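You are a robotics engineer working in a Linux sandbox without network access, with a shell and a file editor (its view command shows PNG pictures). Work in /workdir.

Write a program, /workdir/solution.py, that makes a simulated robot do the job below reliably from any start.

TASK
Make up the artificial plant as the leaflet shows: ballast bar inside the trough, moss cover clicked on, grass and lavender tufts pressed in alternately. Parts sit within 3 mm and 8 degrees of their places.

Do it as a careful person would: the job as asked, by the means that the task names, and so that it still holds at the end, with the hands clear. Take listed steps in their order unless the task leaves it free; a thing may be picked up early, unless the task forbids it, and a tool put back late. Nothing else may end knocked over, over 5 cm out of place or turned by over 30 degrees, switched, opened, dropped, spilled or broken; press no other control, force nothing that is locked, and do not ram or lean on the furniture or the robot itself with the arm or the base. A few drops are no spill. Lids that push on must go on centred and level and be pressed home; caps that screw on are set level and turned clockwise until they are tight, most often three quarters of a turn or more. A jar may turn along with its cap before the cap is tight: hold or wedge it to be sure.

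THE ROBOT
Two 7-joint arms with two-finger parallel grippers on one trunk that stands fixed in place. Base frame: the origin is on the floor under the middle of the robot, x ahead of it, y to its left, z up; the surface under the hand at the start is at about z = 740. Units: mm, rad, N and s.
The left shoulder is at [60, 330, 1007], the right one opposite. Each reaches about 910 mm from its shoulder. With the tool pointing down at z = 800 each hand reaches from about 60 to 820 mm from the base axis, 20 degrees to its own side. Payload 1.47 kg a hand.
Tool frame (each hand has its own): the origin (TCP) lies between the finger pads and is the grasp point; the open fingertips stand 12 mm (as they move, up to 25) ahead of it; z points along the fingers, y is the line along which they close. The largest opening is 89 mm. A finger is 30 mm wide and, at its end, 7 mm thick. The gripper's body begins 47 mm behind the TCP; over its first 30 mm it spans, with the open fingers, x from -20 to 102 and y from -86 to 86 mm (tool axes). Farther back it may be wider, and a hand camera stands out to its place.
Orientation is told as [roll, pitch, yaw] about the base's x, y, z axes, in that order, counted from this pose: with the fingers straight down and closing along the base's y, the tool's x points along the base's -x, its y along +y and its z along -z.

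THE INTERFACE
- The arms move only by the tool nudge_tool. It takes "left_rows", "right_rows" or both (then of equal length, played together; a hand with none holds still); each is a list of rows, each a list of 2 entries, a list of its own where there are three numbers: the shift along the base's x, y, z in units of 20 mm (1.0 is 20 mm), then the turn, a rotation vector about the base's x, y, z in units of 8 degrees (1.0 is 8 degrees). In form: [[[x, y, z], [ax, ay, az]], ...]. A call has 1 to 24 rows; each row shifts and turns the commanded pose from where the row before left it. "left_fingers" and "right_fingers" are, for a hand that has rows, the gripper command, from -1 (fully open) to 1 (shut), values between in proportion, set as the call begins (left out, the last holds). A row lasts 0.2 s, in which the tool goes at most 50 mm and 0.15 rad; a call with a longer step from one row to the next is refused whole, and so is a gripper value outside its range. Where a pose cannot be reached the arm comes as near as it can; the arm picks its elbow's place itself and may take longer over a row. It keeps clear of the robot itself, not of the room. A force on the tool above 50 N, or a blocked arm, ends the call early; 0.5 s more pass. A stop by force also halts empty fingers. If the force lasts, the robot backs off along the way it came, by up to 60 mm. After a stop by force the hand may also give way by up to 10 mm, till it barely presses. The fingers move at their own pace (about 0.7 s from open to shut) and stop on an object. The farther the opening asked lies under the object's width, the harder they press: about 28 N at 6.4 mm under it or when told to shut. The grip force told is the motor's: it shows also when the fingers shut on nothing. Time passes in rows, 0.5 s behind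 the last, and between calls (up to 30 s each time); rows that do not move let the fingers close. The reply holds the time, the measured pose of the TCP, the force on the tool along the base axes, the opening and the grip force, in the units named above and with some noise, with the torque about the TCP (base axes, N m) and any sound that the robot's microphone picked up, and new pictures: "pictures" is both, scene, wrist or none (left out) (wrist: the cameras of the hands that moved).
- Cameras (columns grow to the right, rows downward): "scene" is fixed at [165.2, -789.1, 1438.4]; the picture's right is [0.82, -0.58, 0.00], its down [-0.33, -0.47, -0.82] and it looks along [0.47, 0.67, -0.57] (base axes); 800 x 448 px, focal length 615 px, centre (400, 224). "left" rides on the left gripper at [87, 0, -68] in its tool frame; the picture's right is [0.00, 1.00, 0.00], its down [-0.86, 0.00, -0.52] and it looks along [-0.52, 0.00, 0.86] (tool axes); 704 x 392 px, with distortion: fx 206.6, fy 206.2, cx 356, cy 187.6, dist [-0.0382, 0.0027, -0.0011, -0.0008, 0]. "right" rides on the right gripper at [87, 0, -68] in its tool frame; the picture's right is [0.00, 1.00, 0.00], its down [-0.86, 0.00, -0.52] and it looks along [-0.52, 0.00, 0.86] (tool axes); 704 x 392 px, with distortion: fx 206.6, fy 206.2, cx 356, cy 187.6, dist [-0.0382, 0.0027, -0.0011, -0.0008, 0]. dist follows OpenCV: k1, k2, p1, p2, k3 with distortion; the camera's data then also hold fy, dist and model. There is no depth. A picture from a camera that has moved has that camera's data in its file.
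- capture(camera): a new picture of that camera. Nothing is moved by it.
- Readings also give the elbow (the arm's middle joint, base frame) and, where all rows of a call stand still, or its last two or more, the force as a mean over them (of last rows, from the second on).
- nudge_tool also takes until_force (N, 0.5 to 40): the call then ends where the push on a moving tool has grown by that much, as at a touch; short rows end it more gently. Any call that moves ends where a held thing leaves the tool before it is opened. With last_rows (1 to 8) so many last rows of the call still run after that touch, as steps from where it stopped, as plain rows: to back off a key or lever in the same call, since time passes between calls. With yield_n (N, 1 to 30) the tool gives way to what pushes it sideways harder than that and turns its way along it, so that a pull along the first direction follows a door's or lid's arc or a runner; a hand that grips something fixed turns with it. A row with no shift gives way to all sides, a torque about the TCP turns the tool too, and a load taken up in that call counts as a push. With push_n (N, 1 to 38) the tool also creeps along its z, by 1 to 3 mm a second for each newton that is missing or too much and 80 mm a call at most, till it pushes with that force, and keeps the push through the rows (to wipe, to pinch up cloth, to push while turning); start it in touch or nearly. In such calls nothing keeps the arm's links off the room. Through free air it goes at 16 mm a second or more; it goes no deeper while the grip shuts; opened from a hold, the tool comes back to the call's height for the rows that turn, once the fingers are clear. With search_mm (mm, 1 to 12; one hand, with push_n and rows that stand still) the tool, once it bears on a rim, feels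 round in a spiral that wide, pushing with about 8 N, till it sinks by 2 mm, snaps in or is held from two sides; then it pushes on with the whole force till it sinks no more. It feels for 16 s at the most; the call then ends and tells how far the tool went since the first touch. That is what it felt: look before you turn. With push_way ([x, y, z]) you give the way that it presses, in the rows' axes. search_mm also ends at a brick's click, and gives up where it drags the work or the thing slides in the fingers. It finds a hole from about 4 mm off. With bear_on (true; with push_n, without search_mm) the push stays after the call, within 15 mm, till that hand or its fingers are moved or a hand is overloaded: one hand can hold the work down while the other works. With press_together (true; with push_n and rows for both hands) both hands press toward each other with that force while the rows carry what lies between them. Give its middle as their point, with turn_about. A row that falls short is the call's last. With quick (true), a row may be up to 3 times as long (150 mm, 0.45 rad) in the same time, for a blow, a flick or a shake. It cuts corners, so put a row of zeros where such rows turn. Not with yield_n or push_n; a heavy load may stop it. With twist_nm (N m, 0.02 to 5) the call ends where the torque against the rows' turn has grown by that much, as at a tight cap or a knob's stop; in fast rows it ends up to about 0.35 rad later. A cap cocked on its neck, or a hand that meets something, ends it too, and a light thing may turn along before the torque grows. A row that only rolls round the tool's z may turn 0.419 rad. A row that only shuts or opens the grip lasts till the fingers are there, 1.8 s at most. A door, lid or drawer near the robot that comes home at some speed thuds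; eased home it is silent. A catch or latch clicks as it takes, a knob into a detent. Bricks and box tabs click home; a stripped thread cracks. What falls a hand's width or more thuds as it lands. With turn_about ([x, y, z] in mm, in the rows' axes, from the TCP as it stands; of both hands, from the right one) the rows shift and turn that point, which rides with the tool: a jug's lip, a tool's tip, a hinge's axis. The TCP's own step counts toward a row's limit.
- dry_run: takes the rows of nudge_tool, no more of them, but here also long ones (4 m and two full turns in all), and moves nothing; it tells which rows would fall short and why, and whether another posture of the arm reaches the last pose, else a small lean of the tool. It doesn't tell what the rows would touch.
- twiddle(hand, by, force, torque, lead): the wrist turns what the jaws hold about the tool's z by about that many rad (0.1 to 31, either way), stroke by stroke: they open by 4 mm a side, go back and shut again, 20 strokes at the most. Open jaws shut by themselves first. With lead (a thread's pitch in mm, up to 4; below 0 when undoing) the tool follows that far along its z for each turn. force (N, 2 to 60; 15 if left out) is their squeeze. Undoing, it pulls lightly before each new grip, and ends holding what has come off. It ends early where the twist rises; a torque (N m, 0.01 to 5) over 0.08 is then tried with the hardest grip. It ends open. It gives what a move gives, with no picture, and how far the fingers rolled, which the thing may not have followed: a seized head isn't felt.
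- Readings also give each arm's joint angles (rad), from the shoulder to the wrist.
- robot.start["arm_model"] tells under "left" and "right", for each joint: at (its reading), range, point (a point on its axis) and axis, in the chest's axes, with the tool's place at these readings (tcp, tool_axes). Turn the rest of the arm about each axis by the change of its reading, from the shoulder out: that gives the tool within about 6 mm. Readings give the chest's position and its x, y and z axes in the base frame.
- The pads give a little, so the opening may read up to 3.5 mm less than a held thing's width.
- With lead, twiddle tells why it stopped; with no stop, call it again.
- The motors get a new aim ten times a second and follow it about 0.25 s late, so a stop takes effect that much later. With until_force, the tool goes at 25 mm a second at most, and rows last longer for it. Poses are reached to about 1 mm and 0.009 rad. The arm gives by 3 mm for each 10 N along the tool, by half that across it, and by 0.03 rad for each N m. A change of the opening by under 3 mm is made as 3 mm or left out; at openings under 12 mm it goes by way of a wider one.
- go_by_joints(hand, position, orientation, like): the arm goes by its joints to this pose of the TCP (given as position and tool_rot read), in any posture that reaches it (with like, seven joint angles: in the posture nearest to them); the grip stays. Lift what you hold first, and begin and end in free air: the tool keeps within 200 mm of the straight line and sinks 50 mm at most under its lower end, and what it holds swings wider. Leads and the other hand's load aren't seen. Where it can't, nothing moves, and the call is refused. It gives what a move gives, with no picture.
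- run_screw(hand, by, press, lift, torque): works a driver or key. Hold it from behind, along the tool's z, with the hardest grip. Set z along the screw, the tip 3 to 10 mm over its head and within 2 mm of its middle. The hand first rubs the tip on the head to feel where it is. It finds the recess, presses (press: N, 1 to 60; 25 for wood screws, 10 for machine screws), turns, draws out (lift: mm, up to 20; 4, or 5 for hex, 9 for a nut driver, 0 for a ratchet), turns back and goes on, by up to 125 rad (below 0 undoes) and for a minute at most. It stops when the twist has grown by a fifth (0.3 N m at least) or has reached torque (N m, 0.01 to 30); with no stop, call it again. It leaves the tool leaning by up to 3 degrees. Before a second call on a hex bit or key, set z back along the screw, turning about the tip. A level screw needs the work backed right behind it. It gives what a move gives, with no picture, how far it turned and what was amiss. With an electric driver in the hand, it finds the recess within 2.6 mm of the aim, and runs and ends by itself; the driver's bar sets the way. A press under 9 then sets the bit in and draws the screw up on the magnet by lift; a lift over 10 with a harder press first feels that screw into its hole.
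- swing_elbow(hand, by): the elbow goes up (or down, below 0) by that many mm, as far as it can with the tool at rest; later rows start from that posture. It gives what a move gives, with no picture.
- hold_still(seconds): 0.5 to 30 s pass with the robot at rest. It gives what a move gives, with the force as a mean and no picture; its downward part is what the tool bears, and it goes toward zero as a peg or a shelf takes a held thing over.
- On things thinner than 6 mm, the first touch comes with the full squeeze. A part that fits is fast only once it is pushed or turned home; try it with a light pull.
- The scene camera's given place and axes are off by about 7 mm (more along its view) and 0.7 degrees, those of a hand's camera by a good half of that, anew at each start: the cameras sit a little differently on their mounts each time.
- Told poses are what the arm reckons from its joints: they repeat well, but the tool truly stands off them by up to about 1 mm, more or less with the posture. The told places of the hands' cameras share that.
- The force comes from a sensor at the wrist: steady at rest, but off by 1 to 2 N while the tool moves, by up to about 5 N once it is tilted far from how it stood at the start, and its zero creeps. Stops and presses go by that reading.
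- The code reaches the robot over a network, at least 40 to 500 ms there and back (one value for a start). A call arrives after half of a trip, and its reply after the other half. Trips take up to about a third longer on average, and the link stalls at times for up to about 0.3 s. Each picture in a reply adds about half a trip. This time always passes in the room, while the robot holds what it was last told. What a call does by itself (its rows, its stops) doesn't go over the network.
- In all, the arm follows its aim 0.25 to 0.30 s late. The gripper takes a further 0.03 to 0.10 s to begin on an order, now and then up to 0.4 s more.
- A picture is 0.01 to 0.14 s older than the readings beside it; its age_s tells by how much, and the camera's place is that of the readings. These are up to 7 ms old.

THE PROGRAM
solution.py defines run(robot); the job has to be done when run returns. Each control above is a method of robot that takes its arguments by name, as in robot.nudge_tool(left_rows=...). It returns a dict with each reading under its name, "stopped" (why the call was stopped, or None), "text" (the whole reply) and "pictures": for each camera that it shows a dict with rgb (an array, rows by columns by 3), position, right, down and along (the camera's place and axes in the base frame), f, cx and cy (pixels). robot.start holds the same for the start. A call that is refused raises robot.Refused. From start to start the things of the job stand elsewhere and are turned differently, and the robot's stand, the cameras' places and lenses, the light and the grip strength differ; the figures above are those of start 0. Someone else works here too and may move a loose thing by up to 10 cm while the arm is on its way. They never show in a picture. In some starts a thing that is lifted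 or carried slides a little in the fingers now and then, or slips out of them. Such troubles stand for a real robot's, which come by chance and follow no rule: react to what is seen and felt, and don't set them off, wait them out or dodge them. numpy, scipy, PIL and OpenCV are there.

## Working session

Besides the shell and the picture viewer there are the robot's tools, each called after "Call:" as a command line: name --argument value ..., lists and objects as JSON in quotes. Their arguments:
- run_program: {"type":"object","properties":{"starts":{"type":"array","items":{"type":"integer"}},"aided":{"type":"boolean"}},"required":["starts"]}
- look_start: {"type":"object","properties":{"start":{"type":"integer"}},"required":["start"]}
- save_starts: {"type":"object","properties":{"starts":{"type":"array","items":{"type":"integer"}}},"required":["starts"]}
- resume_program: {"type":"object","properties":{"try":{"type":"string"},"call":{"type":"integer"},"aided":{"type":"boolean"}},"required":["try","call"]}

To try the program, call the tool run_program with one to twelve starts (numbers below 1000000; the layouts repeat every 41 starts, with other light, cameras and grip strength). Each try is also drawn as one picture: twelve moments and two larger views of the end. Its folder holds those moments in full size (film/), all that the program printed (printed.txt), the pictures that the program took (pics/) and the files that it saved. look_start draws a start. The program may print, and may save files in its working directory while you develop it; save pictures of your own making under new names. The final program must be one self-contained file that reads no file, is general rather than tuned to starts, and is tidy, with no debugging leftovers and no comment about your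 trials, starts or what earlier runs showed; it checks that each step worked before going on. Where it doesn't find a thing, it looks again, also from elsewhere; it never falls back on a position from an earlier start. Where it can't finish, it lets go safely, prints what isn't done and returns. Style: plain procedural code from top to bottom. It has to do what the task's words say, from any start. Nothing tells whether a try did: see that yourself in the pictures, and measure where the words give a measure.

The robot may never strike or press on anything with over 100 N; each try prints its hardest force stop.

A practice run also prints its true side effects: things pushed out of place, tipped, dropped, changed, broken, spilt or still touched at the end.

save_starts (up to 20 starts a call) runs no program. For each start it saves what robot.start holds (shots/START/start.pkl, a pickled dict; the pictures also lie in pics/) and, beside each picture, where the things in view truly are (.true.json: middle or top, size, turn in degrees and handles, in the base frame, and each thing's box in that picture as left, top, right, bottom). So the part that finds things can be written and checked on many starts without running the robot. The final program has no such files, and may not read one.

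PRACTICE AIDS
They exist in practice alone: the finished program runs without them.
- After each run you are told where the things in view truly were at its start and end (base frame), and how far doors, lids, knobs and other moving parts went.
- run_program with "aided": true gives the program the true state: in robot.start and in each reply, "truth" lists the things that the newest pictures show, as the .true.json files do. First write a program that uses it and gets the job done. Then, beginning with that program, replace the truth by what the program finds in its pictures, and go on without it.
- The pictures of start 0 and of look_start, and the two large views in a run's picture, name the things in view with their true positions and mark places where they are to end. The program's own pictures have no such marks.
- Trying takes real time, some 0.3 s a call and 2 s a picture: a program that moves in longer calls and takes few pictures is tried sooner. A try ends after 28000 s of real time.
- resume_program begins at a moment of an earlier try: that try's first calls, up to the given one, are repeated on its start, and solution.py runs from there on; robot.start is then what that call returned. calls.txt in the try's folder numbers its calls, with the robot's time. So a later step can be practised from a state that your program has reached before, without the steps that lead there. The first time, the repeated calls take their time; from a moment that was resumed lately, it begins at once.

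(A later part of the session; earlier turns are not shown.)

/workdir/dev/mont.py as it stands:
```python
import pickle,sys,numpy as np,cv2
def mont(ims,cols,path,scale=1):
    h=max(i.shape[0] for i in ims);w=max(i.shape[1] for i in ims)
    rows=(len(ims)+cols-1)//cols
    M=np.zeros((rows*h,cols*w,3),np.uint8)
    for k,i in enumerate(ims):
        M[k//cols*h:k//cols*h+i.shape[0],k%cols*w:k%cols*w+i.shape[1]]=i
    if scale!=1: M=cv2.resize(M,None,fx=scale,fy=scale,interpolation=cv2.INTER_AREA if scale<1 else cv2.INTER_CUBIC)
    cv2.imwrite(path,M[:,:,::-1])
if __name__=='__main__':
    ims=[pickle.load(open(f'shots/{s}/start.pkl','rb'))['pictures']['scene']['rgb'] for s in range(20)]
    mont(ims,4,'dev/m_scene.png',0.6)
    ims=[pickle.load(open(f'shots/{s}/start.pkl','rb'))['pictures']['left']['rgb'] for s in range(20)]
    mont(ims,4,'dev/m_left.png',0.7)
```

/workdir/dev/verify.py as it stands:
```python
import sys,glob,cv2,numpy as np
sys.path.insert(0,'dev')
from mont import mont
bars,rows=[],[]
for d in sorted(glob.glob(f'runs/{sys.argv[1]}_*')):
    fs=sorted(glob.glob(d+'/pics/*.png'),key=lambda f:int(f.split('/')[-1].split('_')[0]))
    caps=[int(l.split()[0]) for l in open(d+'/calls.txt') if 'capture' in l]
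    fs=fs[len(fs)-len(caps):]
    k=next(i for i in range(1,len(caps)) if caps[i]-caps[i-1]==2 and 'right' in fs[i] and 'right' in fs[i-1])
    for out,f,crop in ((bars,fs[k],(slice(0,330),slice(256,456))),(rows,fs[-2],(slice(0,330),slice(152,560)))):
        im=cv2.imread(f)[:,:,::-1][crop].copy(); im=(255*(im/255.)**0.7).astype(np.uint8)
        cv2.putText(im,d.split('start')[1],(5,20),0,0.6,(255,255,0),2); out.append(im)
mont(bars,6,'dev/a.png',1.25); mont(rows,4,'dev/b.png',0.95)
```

Call:
run_program --starts '[234,235,236,237,238,239,240,241,242,243]'

```text
start 234: the program ran to its end; ended at 1998 s after 1056 calls; force stops 0; side effects: none; picture: runs/048_start234/film.png
truly, at the start (base frame, mm): plant trough middle [430.0, -46.0, 765.0], turned 133.0 degrees; ballast bar middle [685.0, -351.0, 754.0], turned -20.0 degrees; moss cover middle [680.0, -133.0, 748.0], turned 102.0 degrees; grass tuft middle [678.0, 114.0, 753.0], turned 85.0 degrees; lavender tuft middle [626.0, 68.0, 753.0], turned -87.0 degrees; grass tuft middle [484.0, 259.0, 759.0], turned -68.0 degrees; lavender tuft middle [535.0, 482.0, 753.0], turned 65.0 degrees; grass tuft middle [384.0, 148.0, 753.0], turned -113.0 degrees; lavender tuft middle [469.0, 360.0, 757.0], turned -121.0 degrees; grass tuft middle [684.0, 280.0, 753.0], turned -147.0 degrees; tuft rack middle [550.0, 245.0, 748.0], turned -90.0 degrees
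truly, at the end (base frame, mm): plant trough middle [541.0, -280.0, 765.0], turned 149.0 degrees; moss cover middle [541.0, -280.0, 791.0], turned 149.0 degrees; grass tuft middle [441.0, -220.0, 832.0], turned -106.0 degrees; lavender tuft middle [608.0, -320.0, 832.0], turned -12.0 degrees; grass tuft middle [508.0, -260.0, 832.0], turned 166.0 degrees; lavender tuft middle [541.0, -280.0, 832.0], turned 14.0 degrees; grass tuft middle [575.0, -300.0, 832.0], turned -163.0 degrees; lavender tuft middle [474.0, -240.0, 832.0], turned -166.0 degrees; grass tuft middle [642.0, -340.0, 832.0], turned -76.0 degrees; tuft rack middle [550.0, 242.0, 748.0], turned -89.0 degrees
truly, parts that move: light switch rocker turns from -7 (shut) to 7 (open) degrees: 7 at the start, 7 to 7 on the way, 7 at the end
Setback: the grass slipped out of the right hand.
Setback: the grass slipped out of the right hand.
Setback: the tuft does not sit well in the right hand.
Setback: the grass slipped out of the right hand.
Setback: the grass slipped out of the left hand.
Setback: the lavender slipped out of the right hand.
Setback: the lavender slipped out of the left hand.
Setback: the lavender slipped out of the left hand.
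The plant is made up.

start 235: the program ran to its end; ended at 1779 s after 1008 calls; force stops 0; side effects: none; picture: runs/048_start235/film.png
truly, at the start (base frame, mm): plant trough middle [565.0, -40.0, 765.0], turned -91.0 degrees; ballast bar middle [513.0, -388.0, 754.0], turned 136.0 degrees; moss cover middle [590.0, -253.0, 748.0], turned -1.0 degrees; grass tuft middle [669.0, 422.0, 753.0], turned -60.0 degrees; lavender tuft middle [665.0, 152.0, 753.0], turned 63.0 degrees; grass tuft middle [409.0, 14.0, 753.0], turned -105.0 degrees; lavender tuft middle [430.0, 385.0, 753.0], turned 166.0 degrees; grass tuft middle [450.0, -92.0, 753.0], turned -130.0 degrees; lavender tuft middle [309.0, 159.0, 753.0], turned 158.0 degrees; grass tuft middle [687.0, 285.0, 753.0], turned -109.0 degrees; tuft rack middle [550.0, 245.0, 748.0], turned -90.0 degrees
truly, at the end (base frame, mm): plant trough middle [601.0, -379.0, 765.0], turned -91.0 degrees; moss cover middle [601.0, -379.0, 791.0], turned 89.0 degrees; grass tuft middle [601.0, -418.0, 832.0], turned 163.0 degrees; lavender tuft middle [601.0, -379.0, 832.0], turned 138.0 degrees; grass tuft middle [600.0, -496.0, 832.0], turned 134.0 degrees; lavender tuft middle [600.0, -457.0, 832.0], turned -131.0 degrees; grass tuft middle [601.0, -340.0, 832.0], turned -15.0 degrees; lavender tuft middle [602.0, -301.0, 832.0], turned -76.0 degrees; grass tuft middle [602.0, -262.0, 832.0], turned 16.0 degrees; tuft rack middle [550.0, 245.0, 748.0], turned -90.0 degrees
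truly, parts that move: light switch rocker turns from -7 (shut) to 7 (open) degrees: 7 at the start, 7 to 7 on the way, 7 at the end
Setback: the grass slipped out of the right hand.
Setback: the lavender slipped out of the left hand.
Setback: the tuft does not sit well in the right hand.
Setback: the lavender slipped out of the right hand.
Setback: the lavender slipped out of the left hand.
Setback: the lavender slipped out of the right hand.
The plant is made up.

start 236: the program ran to its end; ended at 1021 s after 620 calls; force stops 0; side effects: none; picture: runs/048_start236/film.png
truly, at the start (base frame, mm): plant trough middle [475.0, -129.0, 765.0], turned -142.0 degrees; ballast bar middle [502.0, -454.0, 754.0], turned 60.0 degrees; moss cover middle [643.0, -302.0, 748.0], turned -4.0 degrees; grass tuft middle [681.0, 169.0, 753.0], turned -58.0 degrees; lavender tuft middle [633.0, 280.0, 753.0], turned -135.0 degrees; grass tuft middle [335.0, 115.0, 753.0], turned 37.0 degrees; lavender tuft middle [689.0, 13.0, 753.0], turned -103.0 degrees; grass tuft middle [654.0, 81.0, 753.0], turned -93.0 degrees; lavender tuft middle [523.0, 48.0, 753.0], turned 71.0 degrees; grass tuft middle [707.0, 326.0, 753.0], turned 72.0 degrees; tuft rack middle [550.0, 195.0, 748.0], turned -90.0 degrees; leaflet middle [852.0, 9.0, 873.0], turned -89.0 degrees
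truly, at the end (base frame, mm): plant trough middle [544.0, -279.0, 765.0], turned -120.0 degrees; moss cover middle [544.0, -279.0, 791.0], turned 60.0 degrees; grass tuft middle [563.0, -246.0, 832.0], turned 15.0 degrees; lavender tuft middle [583.0, -212.0, 832.0], turned 165.0 degrees; grass tuft middle [602.0, -178.0, 832.0], turned -25.0 degrees; lavender tuft middle [544.0, -279.0, 832.0], turned 32.0 degrees; grass tuft middle [524.0, -313.0, 832.0], turned -14.0 degrees; lavender tuft middle [504.0, -347.0, 832.0], turned -77.0 degrees; grass tuft middle [485.0, -381.0, 832.0], turned -20.0 degrees; tuft rack middle [550.0, 195.0, 748.0], turned -90.0 degrees
truly, parts that move: light switch rocker turns from -7 (shut) to 7 (open) degrees: 7 at the start, 7 to 7 on the way, 7 at the end
The plant is made up.

start 237: the program ran to its end; ended at 2069 s after 1098 calls; force stops 0; side effects: none; picture: runs/048_start237/film.png
truly, at the start (base frame, mm): plant trough middle [610.0, -80.0, 765.0], turned -90.0 degrees; ballast bar middle [666.0, -388.0, 754.0], turned -132.0 degrees; moss cover middle [723.0, -138.0, 748.0], turned 75.0 degrees; grass tuft middle [436.0, 24.0, 753.0], turned 137.0 degrees; lavender tuft middle [478.0, -69.0, 753.0], turned 54.0 degrees; grass tuft middle [734.0, 259.0, 753.0], turned -137.0 degrees; lavender tuft middle [498.0, 173.0, 753.0], turned -87.0 degrees; grass tuft middle [538.0, 7.0, 753.0], turned 160.0 degrees; lavender tuft middle [750.0, 74.0, 753.0], turned -58.0 degrees; grass tuft middle [469.0, 305.0, 753.0], turned 89.0 degrees; tuft rack middle [600.0, 195.0, 748.0], turned -90.0 degrees
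truly, at the end (base frame, mm): plant trough middle [663.0, -301.0, 765.0], turned -91.0 degrees; moss cover middle [663.0, -301.0, 791.0], turned 89.0 degrees; grass tuft middle [662.0, -340.0, 832.0], turned 164.0 degrees; lavender tuft middle [663.0, -301.0, 832.0], turned -163.0 degrees; grass tuft middle [663.0, -262.0, 832.0], turned 45.0 degrees; lavender tuft middle [662.0, -379.0, 832.0], turned 134.0 degrees; grass tuft middle [662.0, -418.0, 832.0], turned -149.0 degrees; lavender tuft middle [664.0, -223.0, 832.0], turned -45.0 degrees; grass tuft middle [664.0, -184.0, 832.0], turned 14.0 degrees; tuft rack middle [600.0, 195.0, 748.0], turned -90.0 degrees
truly, parts that move: light switch rocker turns from -7 (shut) to 7 (open) degrees: 7 at the start, 7 to 7 on the way, 7 at the end
Setback: the lavender slipped out of the right hand.
Setback: the lavender slipped out of the left hand.
Setback: the tuft does not sit well in the right hand.
Setback: the lavender slipped out of the right hand.
Setback: the lavender slipped out of the left hand.
Setback: the lavender slipped out of the left hand.
Setback: the tuft does not sit well in the right hand.
The plant is made up.

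start 238: the program ran to its end; ended at 1059 s after 618 calls; force stops 0; side effects: none; picture: runs/048_start238/film.png
truly, at the start (base frame, mm): plant trough middle [460.0, 5.0, 765.0], turned -16.0 degrees; ballast bar middle [720.0, -323.0, 754.0], turned 21.0 degrees; moss cover middle [565.0, -150.0, 748.0], turned 13.0 degrees; grass tuft middle [430.0, 519.0, 753.0], turned -4.0 degrees; lavender tuft middle [736.0, 179.0, 753.0], turned -134.0 degrees; grass tuft middle [626.0, 531.0, 753.0], turned -13.0 degrees; lavender tuft middle [744.0, 297.0, 753.0], turned 30.0 degrees; grass tuft middle [539.0, 292.0, 760.0], turned -151.0 degrees; lavender tuft middle [455.0, 193.0, 753.0], turned -41.0 degrees; grass tuft middle [607.0, 164.0, 753.0], turned -67.0 degrees; tuft rack middle [600.0, 345.0, 748.0], turned -90.0 degrees
truly, at the end (base frame, mm): plant trough middle [542.0, -278.0, 765.0], turned -30.0 degrees; moss cover middle [542.0, -278.0, 791.0], turned 150.0 degrees; grass tuft middle [509.0, -259.0, 832.0], turned -137.0 degrees; lavender tuft middle [475.0, -239.0, 832.0], turned -105.0 degrees; grass tuft middle [644.0, -337.0, 832.0], turned -103.0 degrees; lavender tuft middle [542.0, -278.0, 832.0], turned -109.0 degrees; grass tuft middle [441.0, -220.0, 832.0], turned -123.0 degrees; lavender tuft middle [610.0, -317.0, 832.0], turned -101.0 degrees; grass tuft middle [576.0, -298.0, 832.0], turned -132.0 degrees; tuft rack middle [600.0, 345.0, 748.0], turned -90.0 degrees
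truly, parts that move: light switch rocker turns from -7 (shut) to 7 (open) degrees: 7 at the start, 7 to 7 on the way, 7 at the end
Setback: the bar has shifted in the fingers.
The plant is made up.

start 239: the program ran to its end; ended at 1097 s after 652 calls; force stops 0; side effects: none; picture: runs/048_start239/film.png
truly, at the start (base frame, mm): plant trough middle [686.0, -24.0, 765.0], turned 98.0 degrees; ballast bar middle [651.0, -405.0, 754.0], turned 23.0 degrees; moss cover middle [511.0, -263.0, 748.0], turned -179.0 degrees; grass tuft middle [681.0, 355.0, 753.0], turned 10.0 degrees; lavender tuft middle [375.0, 215.0, 757.0], turned -129.0 degrees; grass tuft middle [409.0, 289.0, 761.0], turned 171.0 degrees; lavender tuft middle [452.0, 18.0, 753.0], turned 77.0 degrees; grass tuft middle [420.0, -179.0, 753.0], turned 138.0 degrees; lavender tuft middle [548.0, -121.0, 753.0], turned 72.0 degrees; grass tuft middle [498.0, -61.0, 753.0], turned -92.0 degrees; tuft rack middle [457.0, 173.0, 748.0], turned -82.0 degrees; leaflet middle [858.0, -116.0, 873.0], turned -90.0 degrees
truly, at the end (base frame, mm): plant trough middle [604.0, -439.0, 765.0], turned 90.0 degrees; moss cover middle [604.0, -439.0, 791.0], turned 90.0 degrees; grass tuft middle [604.0, -556.0, 832.0], turned 164.0 degrees; lavender tuft middle [604.0, -361.0, 832.0], turned 163.0 degrees; grass tuft middle [604.0, -322.0, 832.0], turned -12.0 degrees; lavender tuft middle [604.0, -517.0, 832.0], turned 135.0 degrees; grass tuft middle [604.0, -478.0, 832.0], turned -135.0 degrees; lavender tuft middle [604.0, -439.0, 832.0], turned 156.0 degrees; grass tuft middle [604.0, -400.0, 832.0], turned -163.0 degrees; tuft rack middle [457.0, 173.0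, 748.0], turned -82.0 degrees
truly, parts that move: light switch rocker turns from -7 (shut) to 7 (open) degrees: 7 at the start, 7 to 7 on the way, 7 at the end
Setback: the bar slipped out of the right hand.
The plant is made up.

start 240: the program ran to its end; ended at 981 s after 587 calls; force stops 0; side effects: none; picture: runs/048_start240/film.png
truly, at the start (base frame, mm): plant trough middle [551.0, -94.0, 765.0], turned 3.0 degrees; ballast bar middle [581.0, -367.0, 754.0], turned -31.0 degrees; moss cover middle [558.0, -200.0, 748.0], turned 0.0 degrees; grass tuft middle [699.0, 106.0, 753.0], turned -178.0 degrees; lavender tuft middle [330.0, 276.0, 753.0], turned 46.0 degrees; grass tuft middle [708.0, 269.0, 753.0], turned 124.0 degrees; lavender tuft middle [437.0, 224.0, 753.0], turned 4.0 degrees; grass tuft middle [568.0, -6.0, 753.0], turned 177.0 degrees; lavender tuft middle [601.0, 63.0, 753.0], turned 172.0 degrees; grass tuft middle [440.0, 70.0, 753.0], turned 59.0 degrees; tuft rack middle [550.0, 295.0, 748.0], turned -90.0 degrees
truly, at the end (base frame, mm): plant trough middle [543.0, -280.0, 765.0], turned -30.0 degrees; moss cover middle [543.0, -280.0, 791.0], turned -30.0 degrees; grass tuft middle [442.0, -221.0, 832.0], turned -145.0 degrees; lavender tuft middle [611.0, -318.0, 832.0], turned -133.0 degrees; grass tuft middle [510.0, -260.0, 832.0], turned -169.0 degrees; lavender tuft middle [543.0, -280.0, 832.0], turned -105.0 degrees; grass tuft middle [577.0, -299.0, 832.0], turned -135.0 degrees; lavender tuft middle [476.0, -241.0, 832.0], turned -105.0 degrees; grass tuft middle [645.0, -338.0, 832.0], turned -111.0 degrees; tuft rack middle [550.0, 295.0, 748.0], turned -90.0 degrees
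The plant is made up.

start 241: the program ran to its end; ended at 1052 s after 622 calls; force stops 0; side effects: none; picture: runs/048_start241/film.png
truly, at the start (base frame, mm): plant trough middle [522.0, -115.0, 765.0], turned -168.0 degrees; ballast bar middle [672.0, -514.0, 754.0], turned 33.0 degrees; moss cover middle [598.0, -256.0, 748.0], turned 3.0 degrees; grass tuft middle [732.0, 322.0, 753.0], turned 105.0 degrees; lavender tuft middle [442.0, -22.0, 753.0], turned -90.0 degrees; grass tuft middle [714.0, 66.0, 753.0], turned -172.0 degrees; lavender tuft middle [598.0, 35.0, 753.0], turned 98.0 degrees; grass tuft middle [648.0, 184.0, 757.0], turned 92.0 degrees; lavender tuft middle [439.0, 238.0, 753.0], turned -21.0 degrees; grass tuft middle [595.0, 375.0, 753.0], turned 89.0 degrees; tuft rack middle [561.0, 189.0, 748.0], turned -115.0 degrees
truly, at the end (base frame, mm): plant trough middle [542.0, -200.0, 765.0], turned -150.0 degrees; moss cover middle [542.0, -200.0, 791.0], turned 30.0 degrees; grass tuft middle [441.0, -257.0, 832.0], turned -44.0 degrees; lavender tuft middle [610.0, -161.0, 832.0], turned -38.0 degrees; grass tuft middle [508.0, -219.0, 832.0], turned -8.0 degrees; lavender tuft middle [475.0, -238.0, 832.0], turned -99.0 degrees; grass tuft middle [644.0, -142.0, 832.0], turned -71.0 degrees; lavender tuft middle [542.0, -200.0, 832.0], turned -16.0 degrees; grass tuft middle [576.0, -180.0, 832.0], turned -82.0 degrees; tuft rack middle [561.0, 189.0, 748.0], turned -115.0 degrees
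Setback: the fingers did not shut on the bar.
The plant is made up.

start 242: the program ran to its end; ended at 1327 s after 658 calls; force stops 0; side effects: none; picture: runs/048_start242/film.png
truly, at the start (base frame, mm): plant trough middle [610.0, -30.0, 765.0], turned -90.0 degrees; ballast bar middle [497.0, -306.0, 754.0], turned 106.0 degrees; moss cover middle [732.0, -104.0, 748.0], turned 82.0 degrees; grass tuft middle [404.0, 223.0, 753.0], turned -115.0 degrees; lavender tuft middle [711.0, 185.0, 753.0], turned -138.0 degrees; grass tuft middle [423.0, 17.0, 753.0], turned 124.0 degrees; lavender tuft middle [523.0, -83.0, 753.0], turned -155.0 degrees; grass tuft middle [660.0, 276.0, 761.0], turned 114.0 degrees; lavender tuft middle [662.0, 333.0, 761.0], turned 123.0 degrees; grass tuft middle [702.0, 122.0, 753.0], turned 92.0 degrees; tuft rack middle [600.0, 245.0, 748.0], turned -90.0 degrees
truly, at the end (base frame, mm): plant trough middle [642.0, -382.0, 765.0], turned -90.0 degrees; moss cover middle [642.0, -382.0, 791.0], turned 90.0 degrees; grass tuft middle [642.0, -421.0, 832.0], turned 134.0 degrees; lavender tuft middle [642.0, -304.0, 832.0], turned 18.0 degrees; grass tuft middle [642.0, -499.0, 832.0], turned 164.0 degrees; lavender tuft middle [642.0, -382.0, 832.0], turned 136.0 degrees; grass tuft middle [641.0, -265.0, 832.0], turned 9.0 degrees; lavender tuft middle [642.0, -460.0, 832.0], turned 172.0 degrees; grass tuft middle [642.0, -343.0, 832.0], turned -137.0 degrees; tuft rack middle [600.0, 245.0, 748.0], turned -90.0 degrees
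truly, parts that move: light switch rocker turns from -7 (shut) to 7 (open) degrees: 7 at the start, 7 to 7 on the way, 7 at the end
Setback: something is in the way of the fingers at the grass.
The plant is made up.

start 243: the program ran to its end; ended at 1094 s after 605 calls; force stops 0; side effects: none; picture: runs/048_start243/film.png
truly, at the start (base frame, mm): plant trough middle [409.0, -35.0, 765.0], turned 77.0 degrees; ballast bar middle [587.0, -156.0, 754.0], turned 170.0 degrees; moss cover middle [567.0, -269.0, 748.0], turned 166.0 degrees; grass tuft middle [441.0, 337.0, 753.0], turned -67.0 degrees; lavender tuft middle [780.0, 374.0, 753.0], turned -6.0 degrees; grass tuft middle [319.0, 212.0, 753.0], turned -108.0 degrees; lavender tuft middle [321.0, 284.0, 753.0], turned 8.0 degrees; grass tuft middle [637.0, 67.0, 753.0], turned 159.0 degrees; lavender tuft middle [686.0, 282.0, 753.0], turned 172.0 degrees; grass tuft middle [650.0, -53.0, 753.0], turned -17.0 degrees; tuft rack middle [550.0, 245.0, 748.0], turned -90.0 degrees
truly, at the end (base frame, mm): plant trough middle [443.0, -360.0, 765.0], turned 90.0 degrees; moss cover middle [443.0, -360.0, 791.0], turned 90.0 degrees; grass tuft middle [442.0, -321.0, 832.0], turned -13.0 degrees; lavender tuft middle [443.0, -360.0, 832.0], turned 177.0 degrees; grass tuft middle [442.0, -243.0, 832.0], turned -15.0 degrees; lavender tuft middle [442.0, -282.0, 832.0], turned -4.0 degrees; grass tuft middle [443.0, -477.0, 832.0], turned 166.0 degrees; lavender tuft middle [443.0, -438.0, 832.0], turned 166.0 degrees; grass tuft middle [443.0, -399.0, 832.0], turned -154.0 degrees
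The plant is made up.
```

```bash
cd /workdir && python3 dev/verify.py 048; cmp solution.py runs/048_start243/solution.py && cmp solution.py runs/046_start245/solution.py && echo "solution.py is the tried file"; cat runs/046_*/printed.txt runs/048_*/printed.txt | sort | uniq -c | sort -rn; echo "tries with a slip-out:"; grep -l "slipped out" runs/046_*/printed.txt runs/048_*/printed.txt | wc -l; grep -h "slipped out" runs/046_*/printed.txt runs/048_*/printed.txt | wc -l
```

```text
solution.py is the tried file
     22 The plant is made up.
     11 Setback: the lavender slipped out of the left hand.
      7 Setback: the tuft does not sit well in the right hand.
      7 Setback: the lavender slipped out of the right hand.
      5 Setback: the grass slipped out of the right hand.
      5 Setback: the grass slipped out of the left hand.
      2 Setback: the left camera's views of the planter do not agree.
      2 Setback: the bar slipped out of the right hand.
      1 Setback: the fingers did not shut on the cover.
      1 Setback: the fingers did not shut on the bar.
      1 Setback: the bar has shifted in the fingers.
      1 Setback: something is in the way of the fingers at the grass.
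      1 Setback: something is in the way of the fingers at the cover.
      1 Setback: no grass tuft is to be seen.
tries with a slip-out:
9
30
```

View /workdir/dev/a.png

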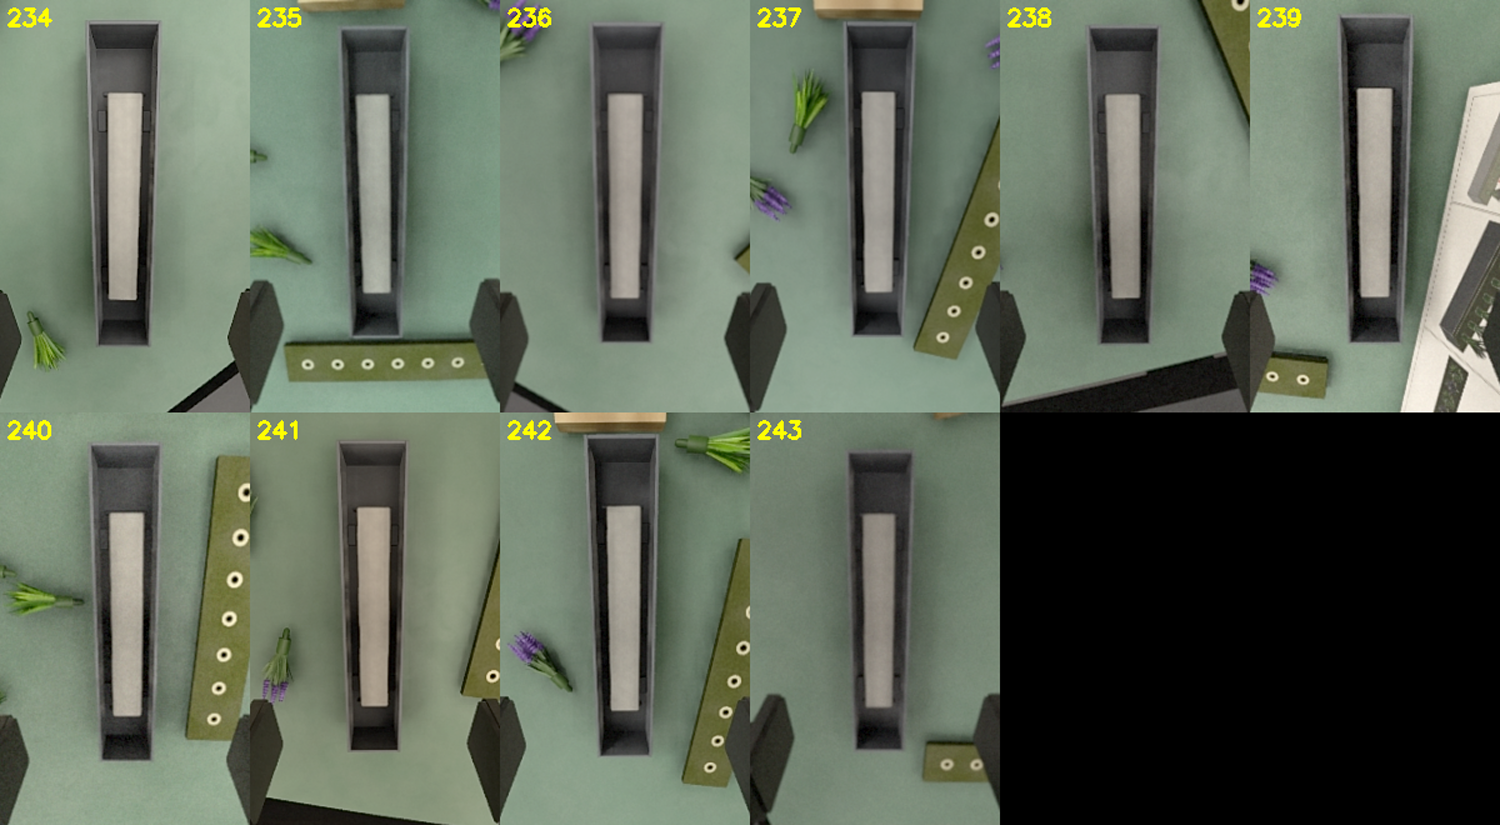

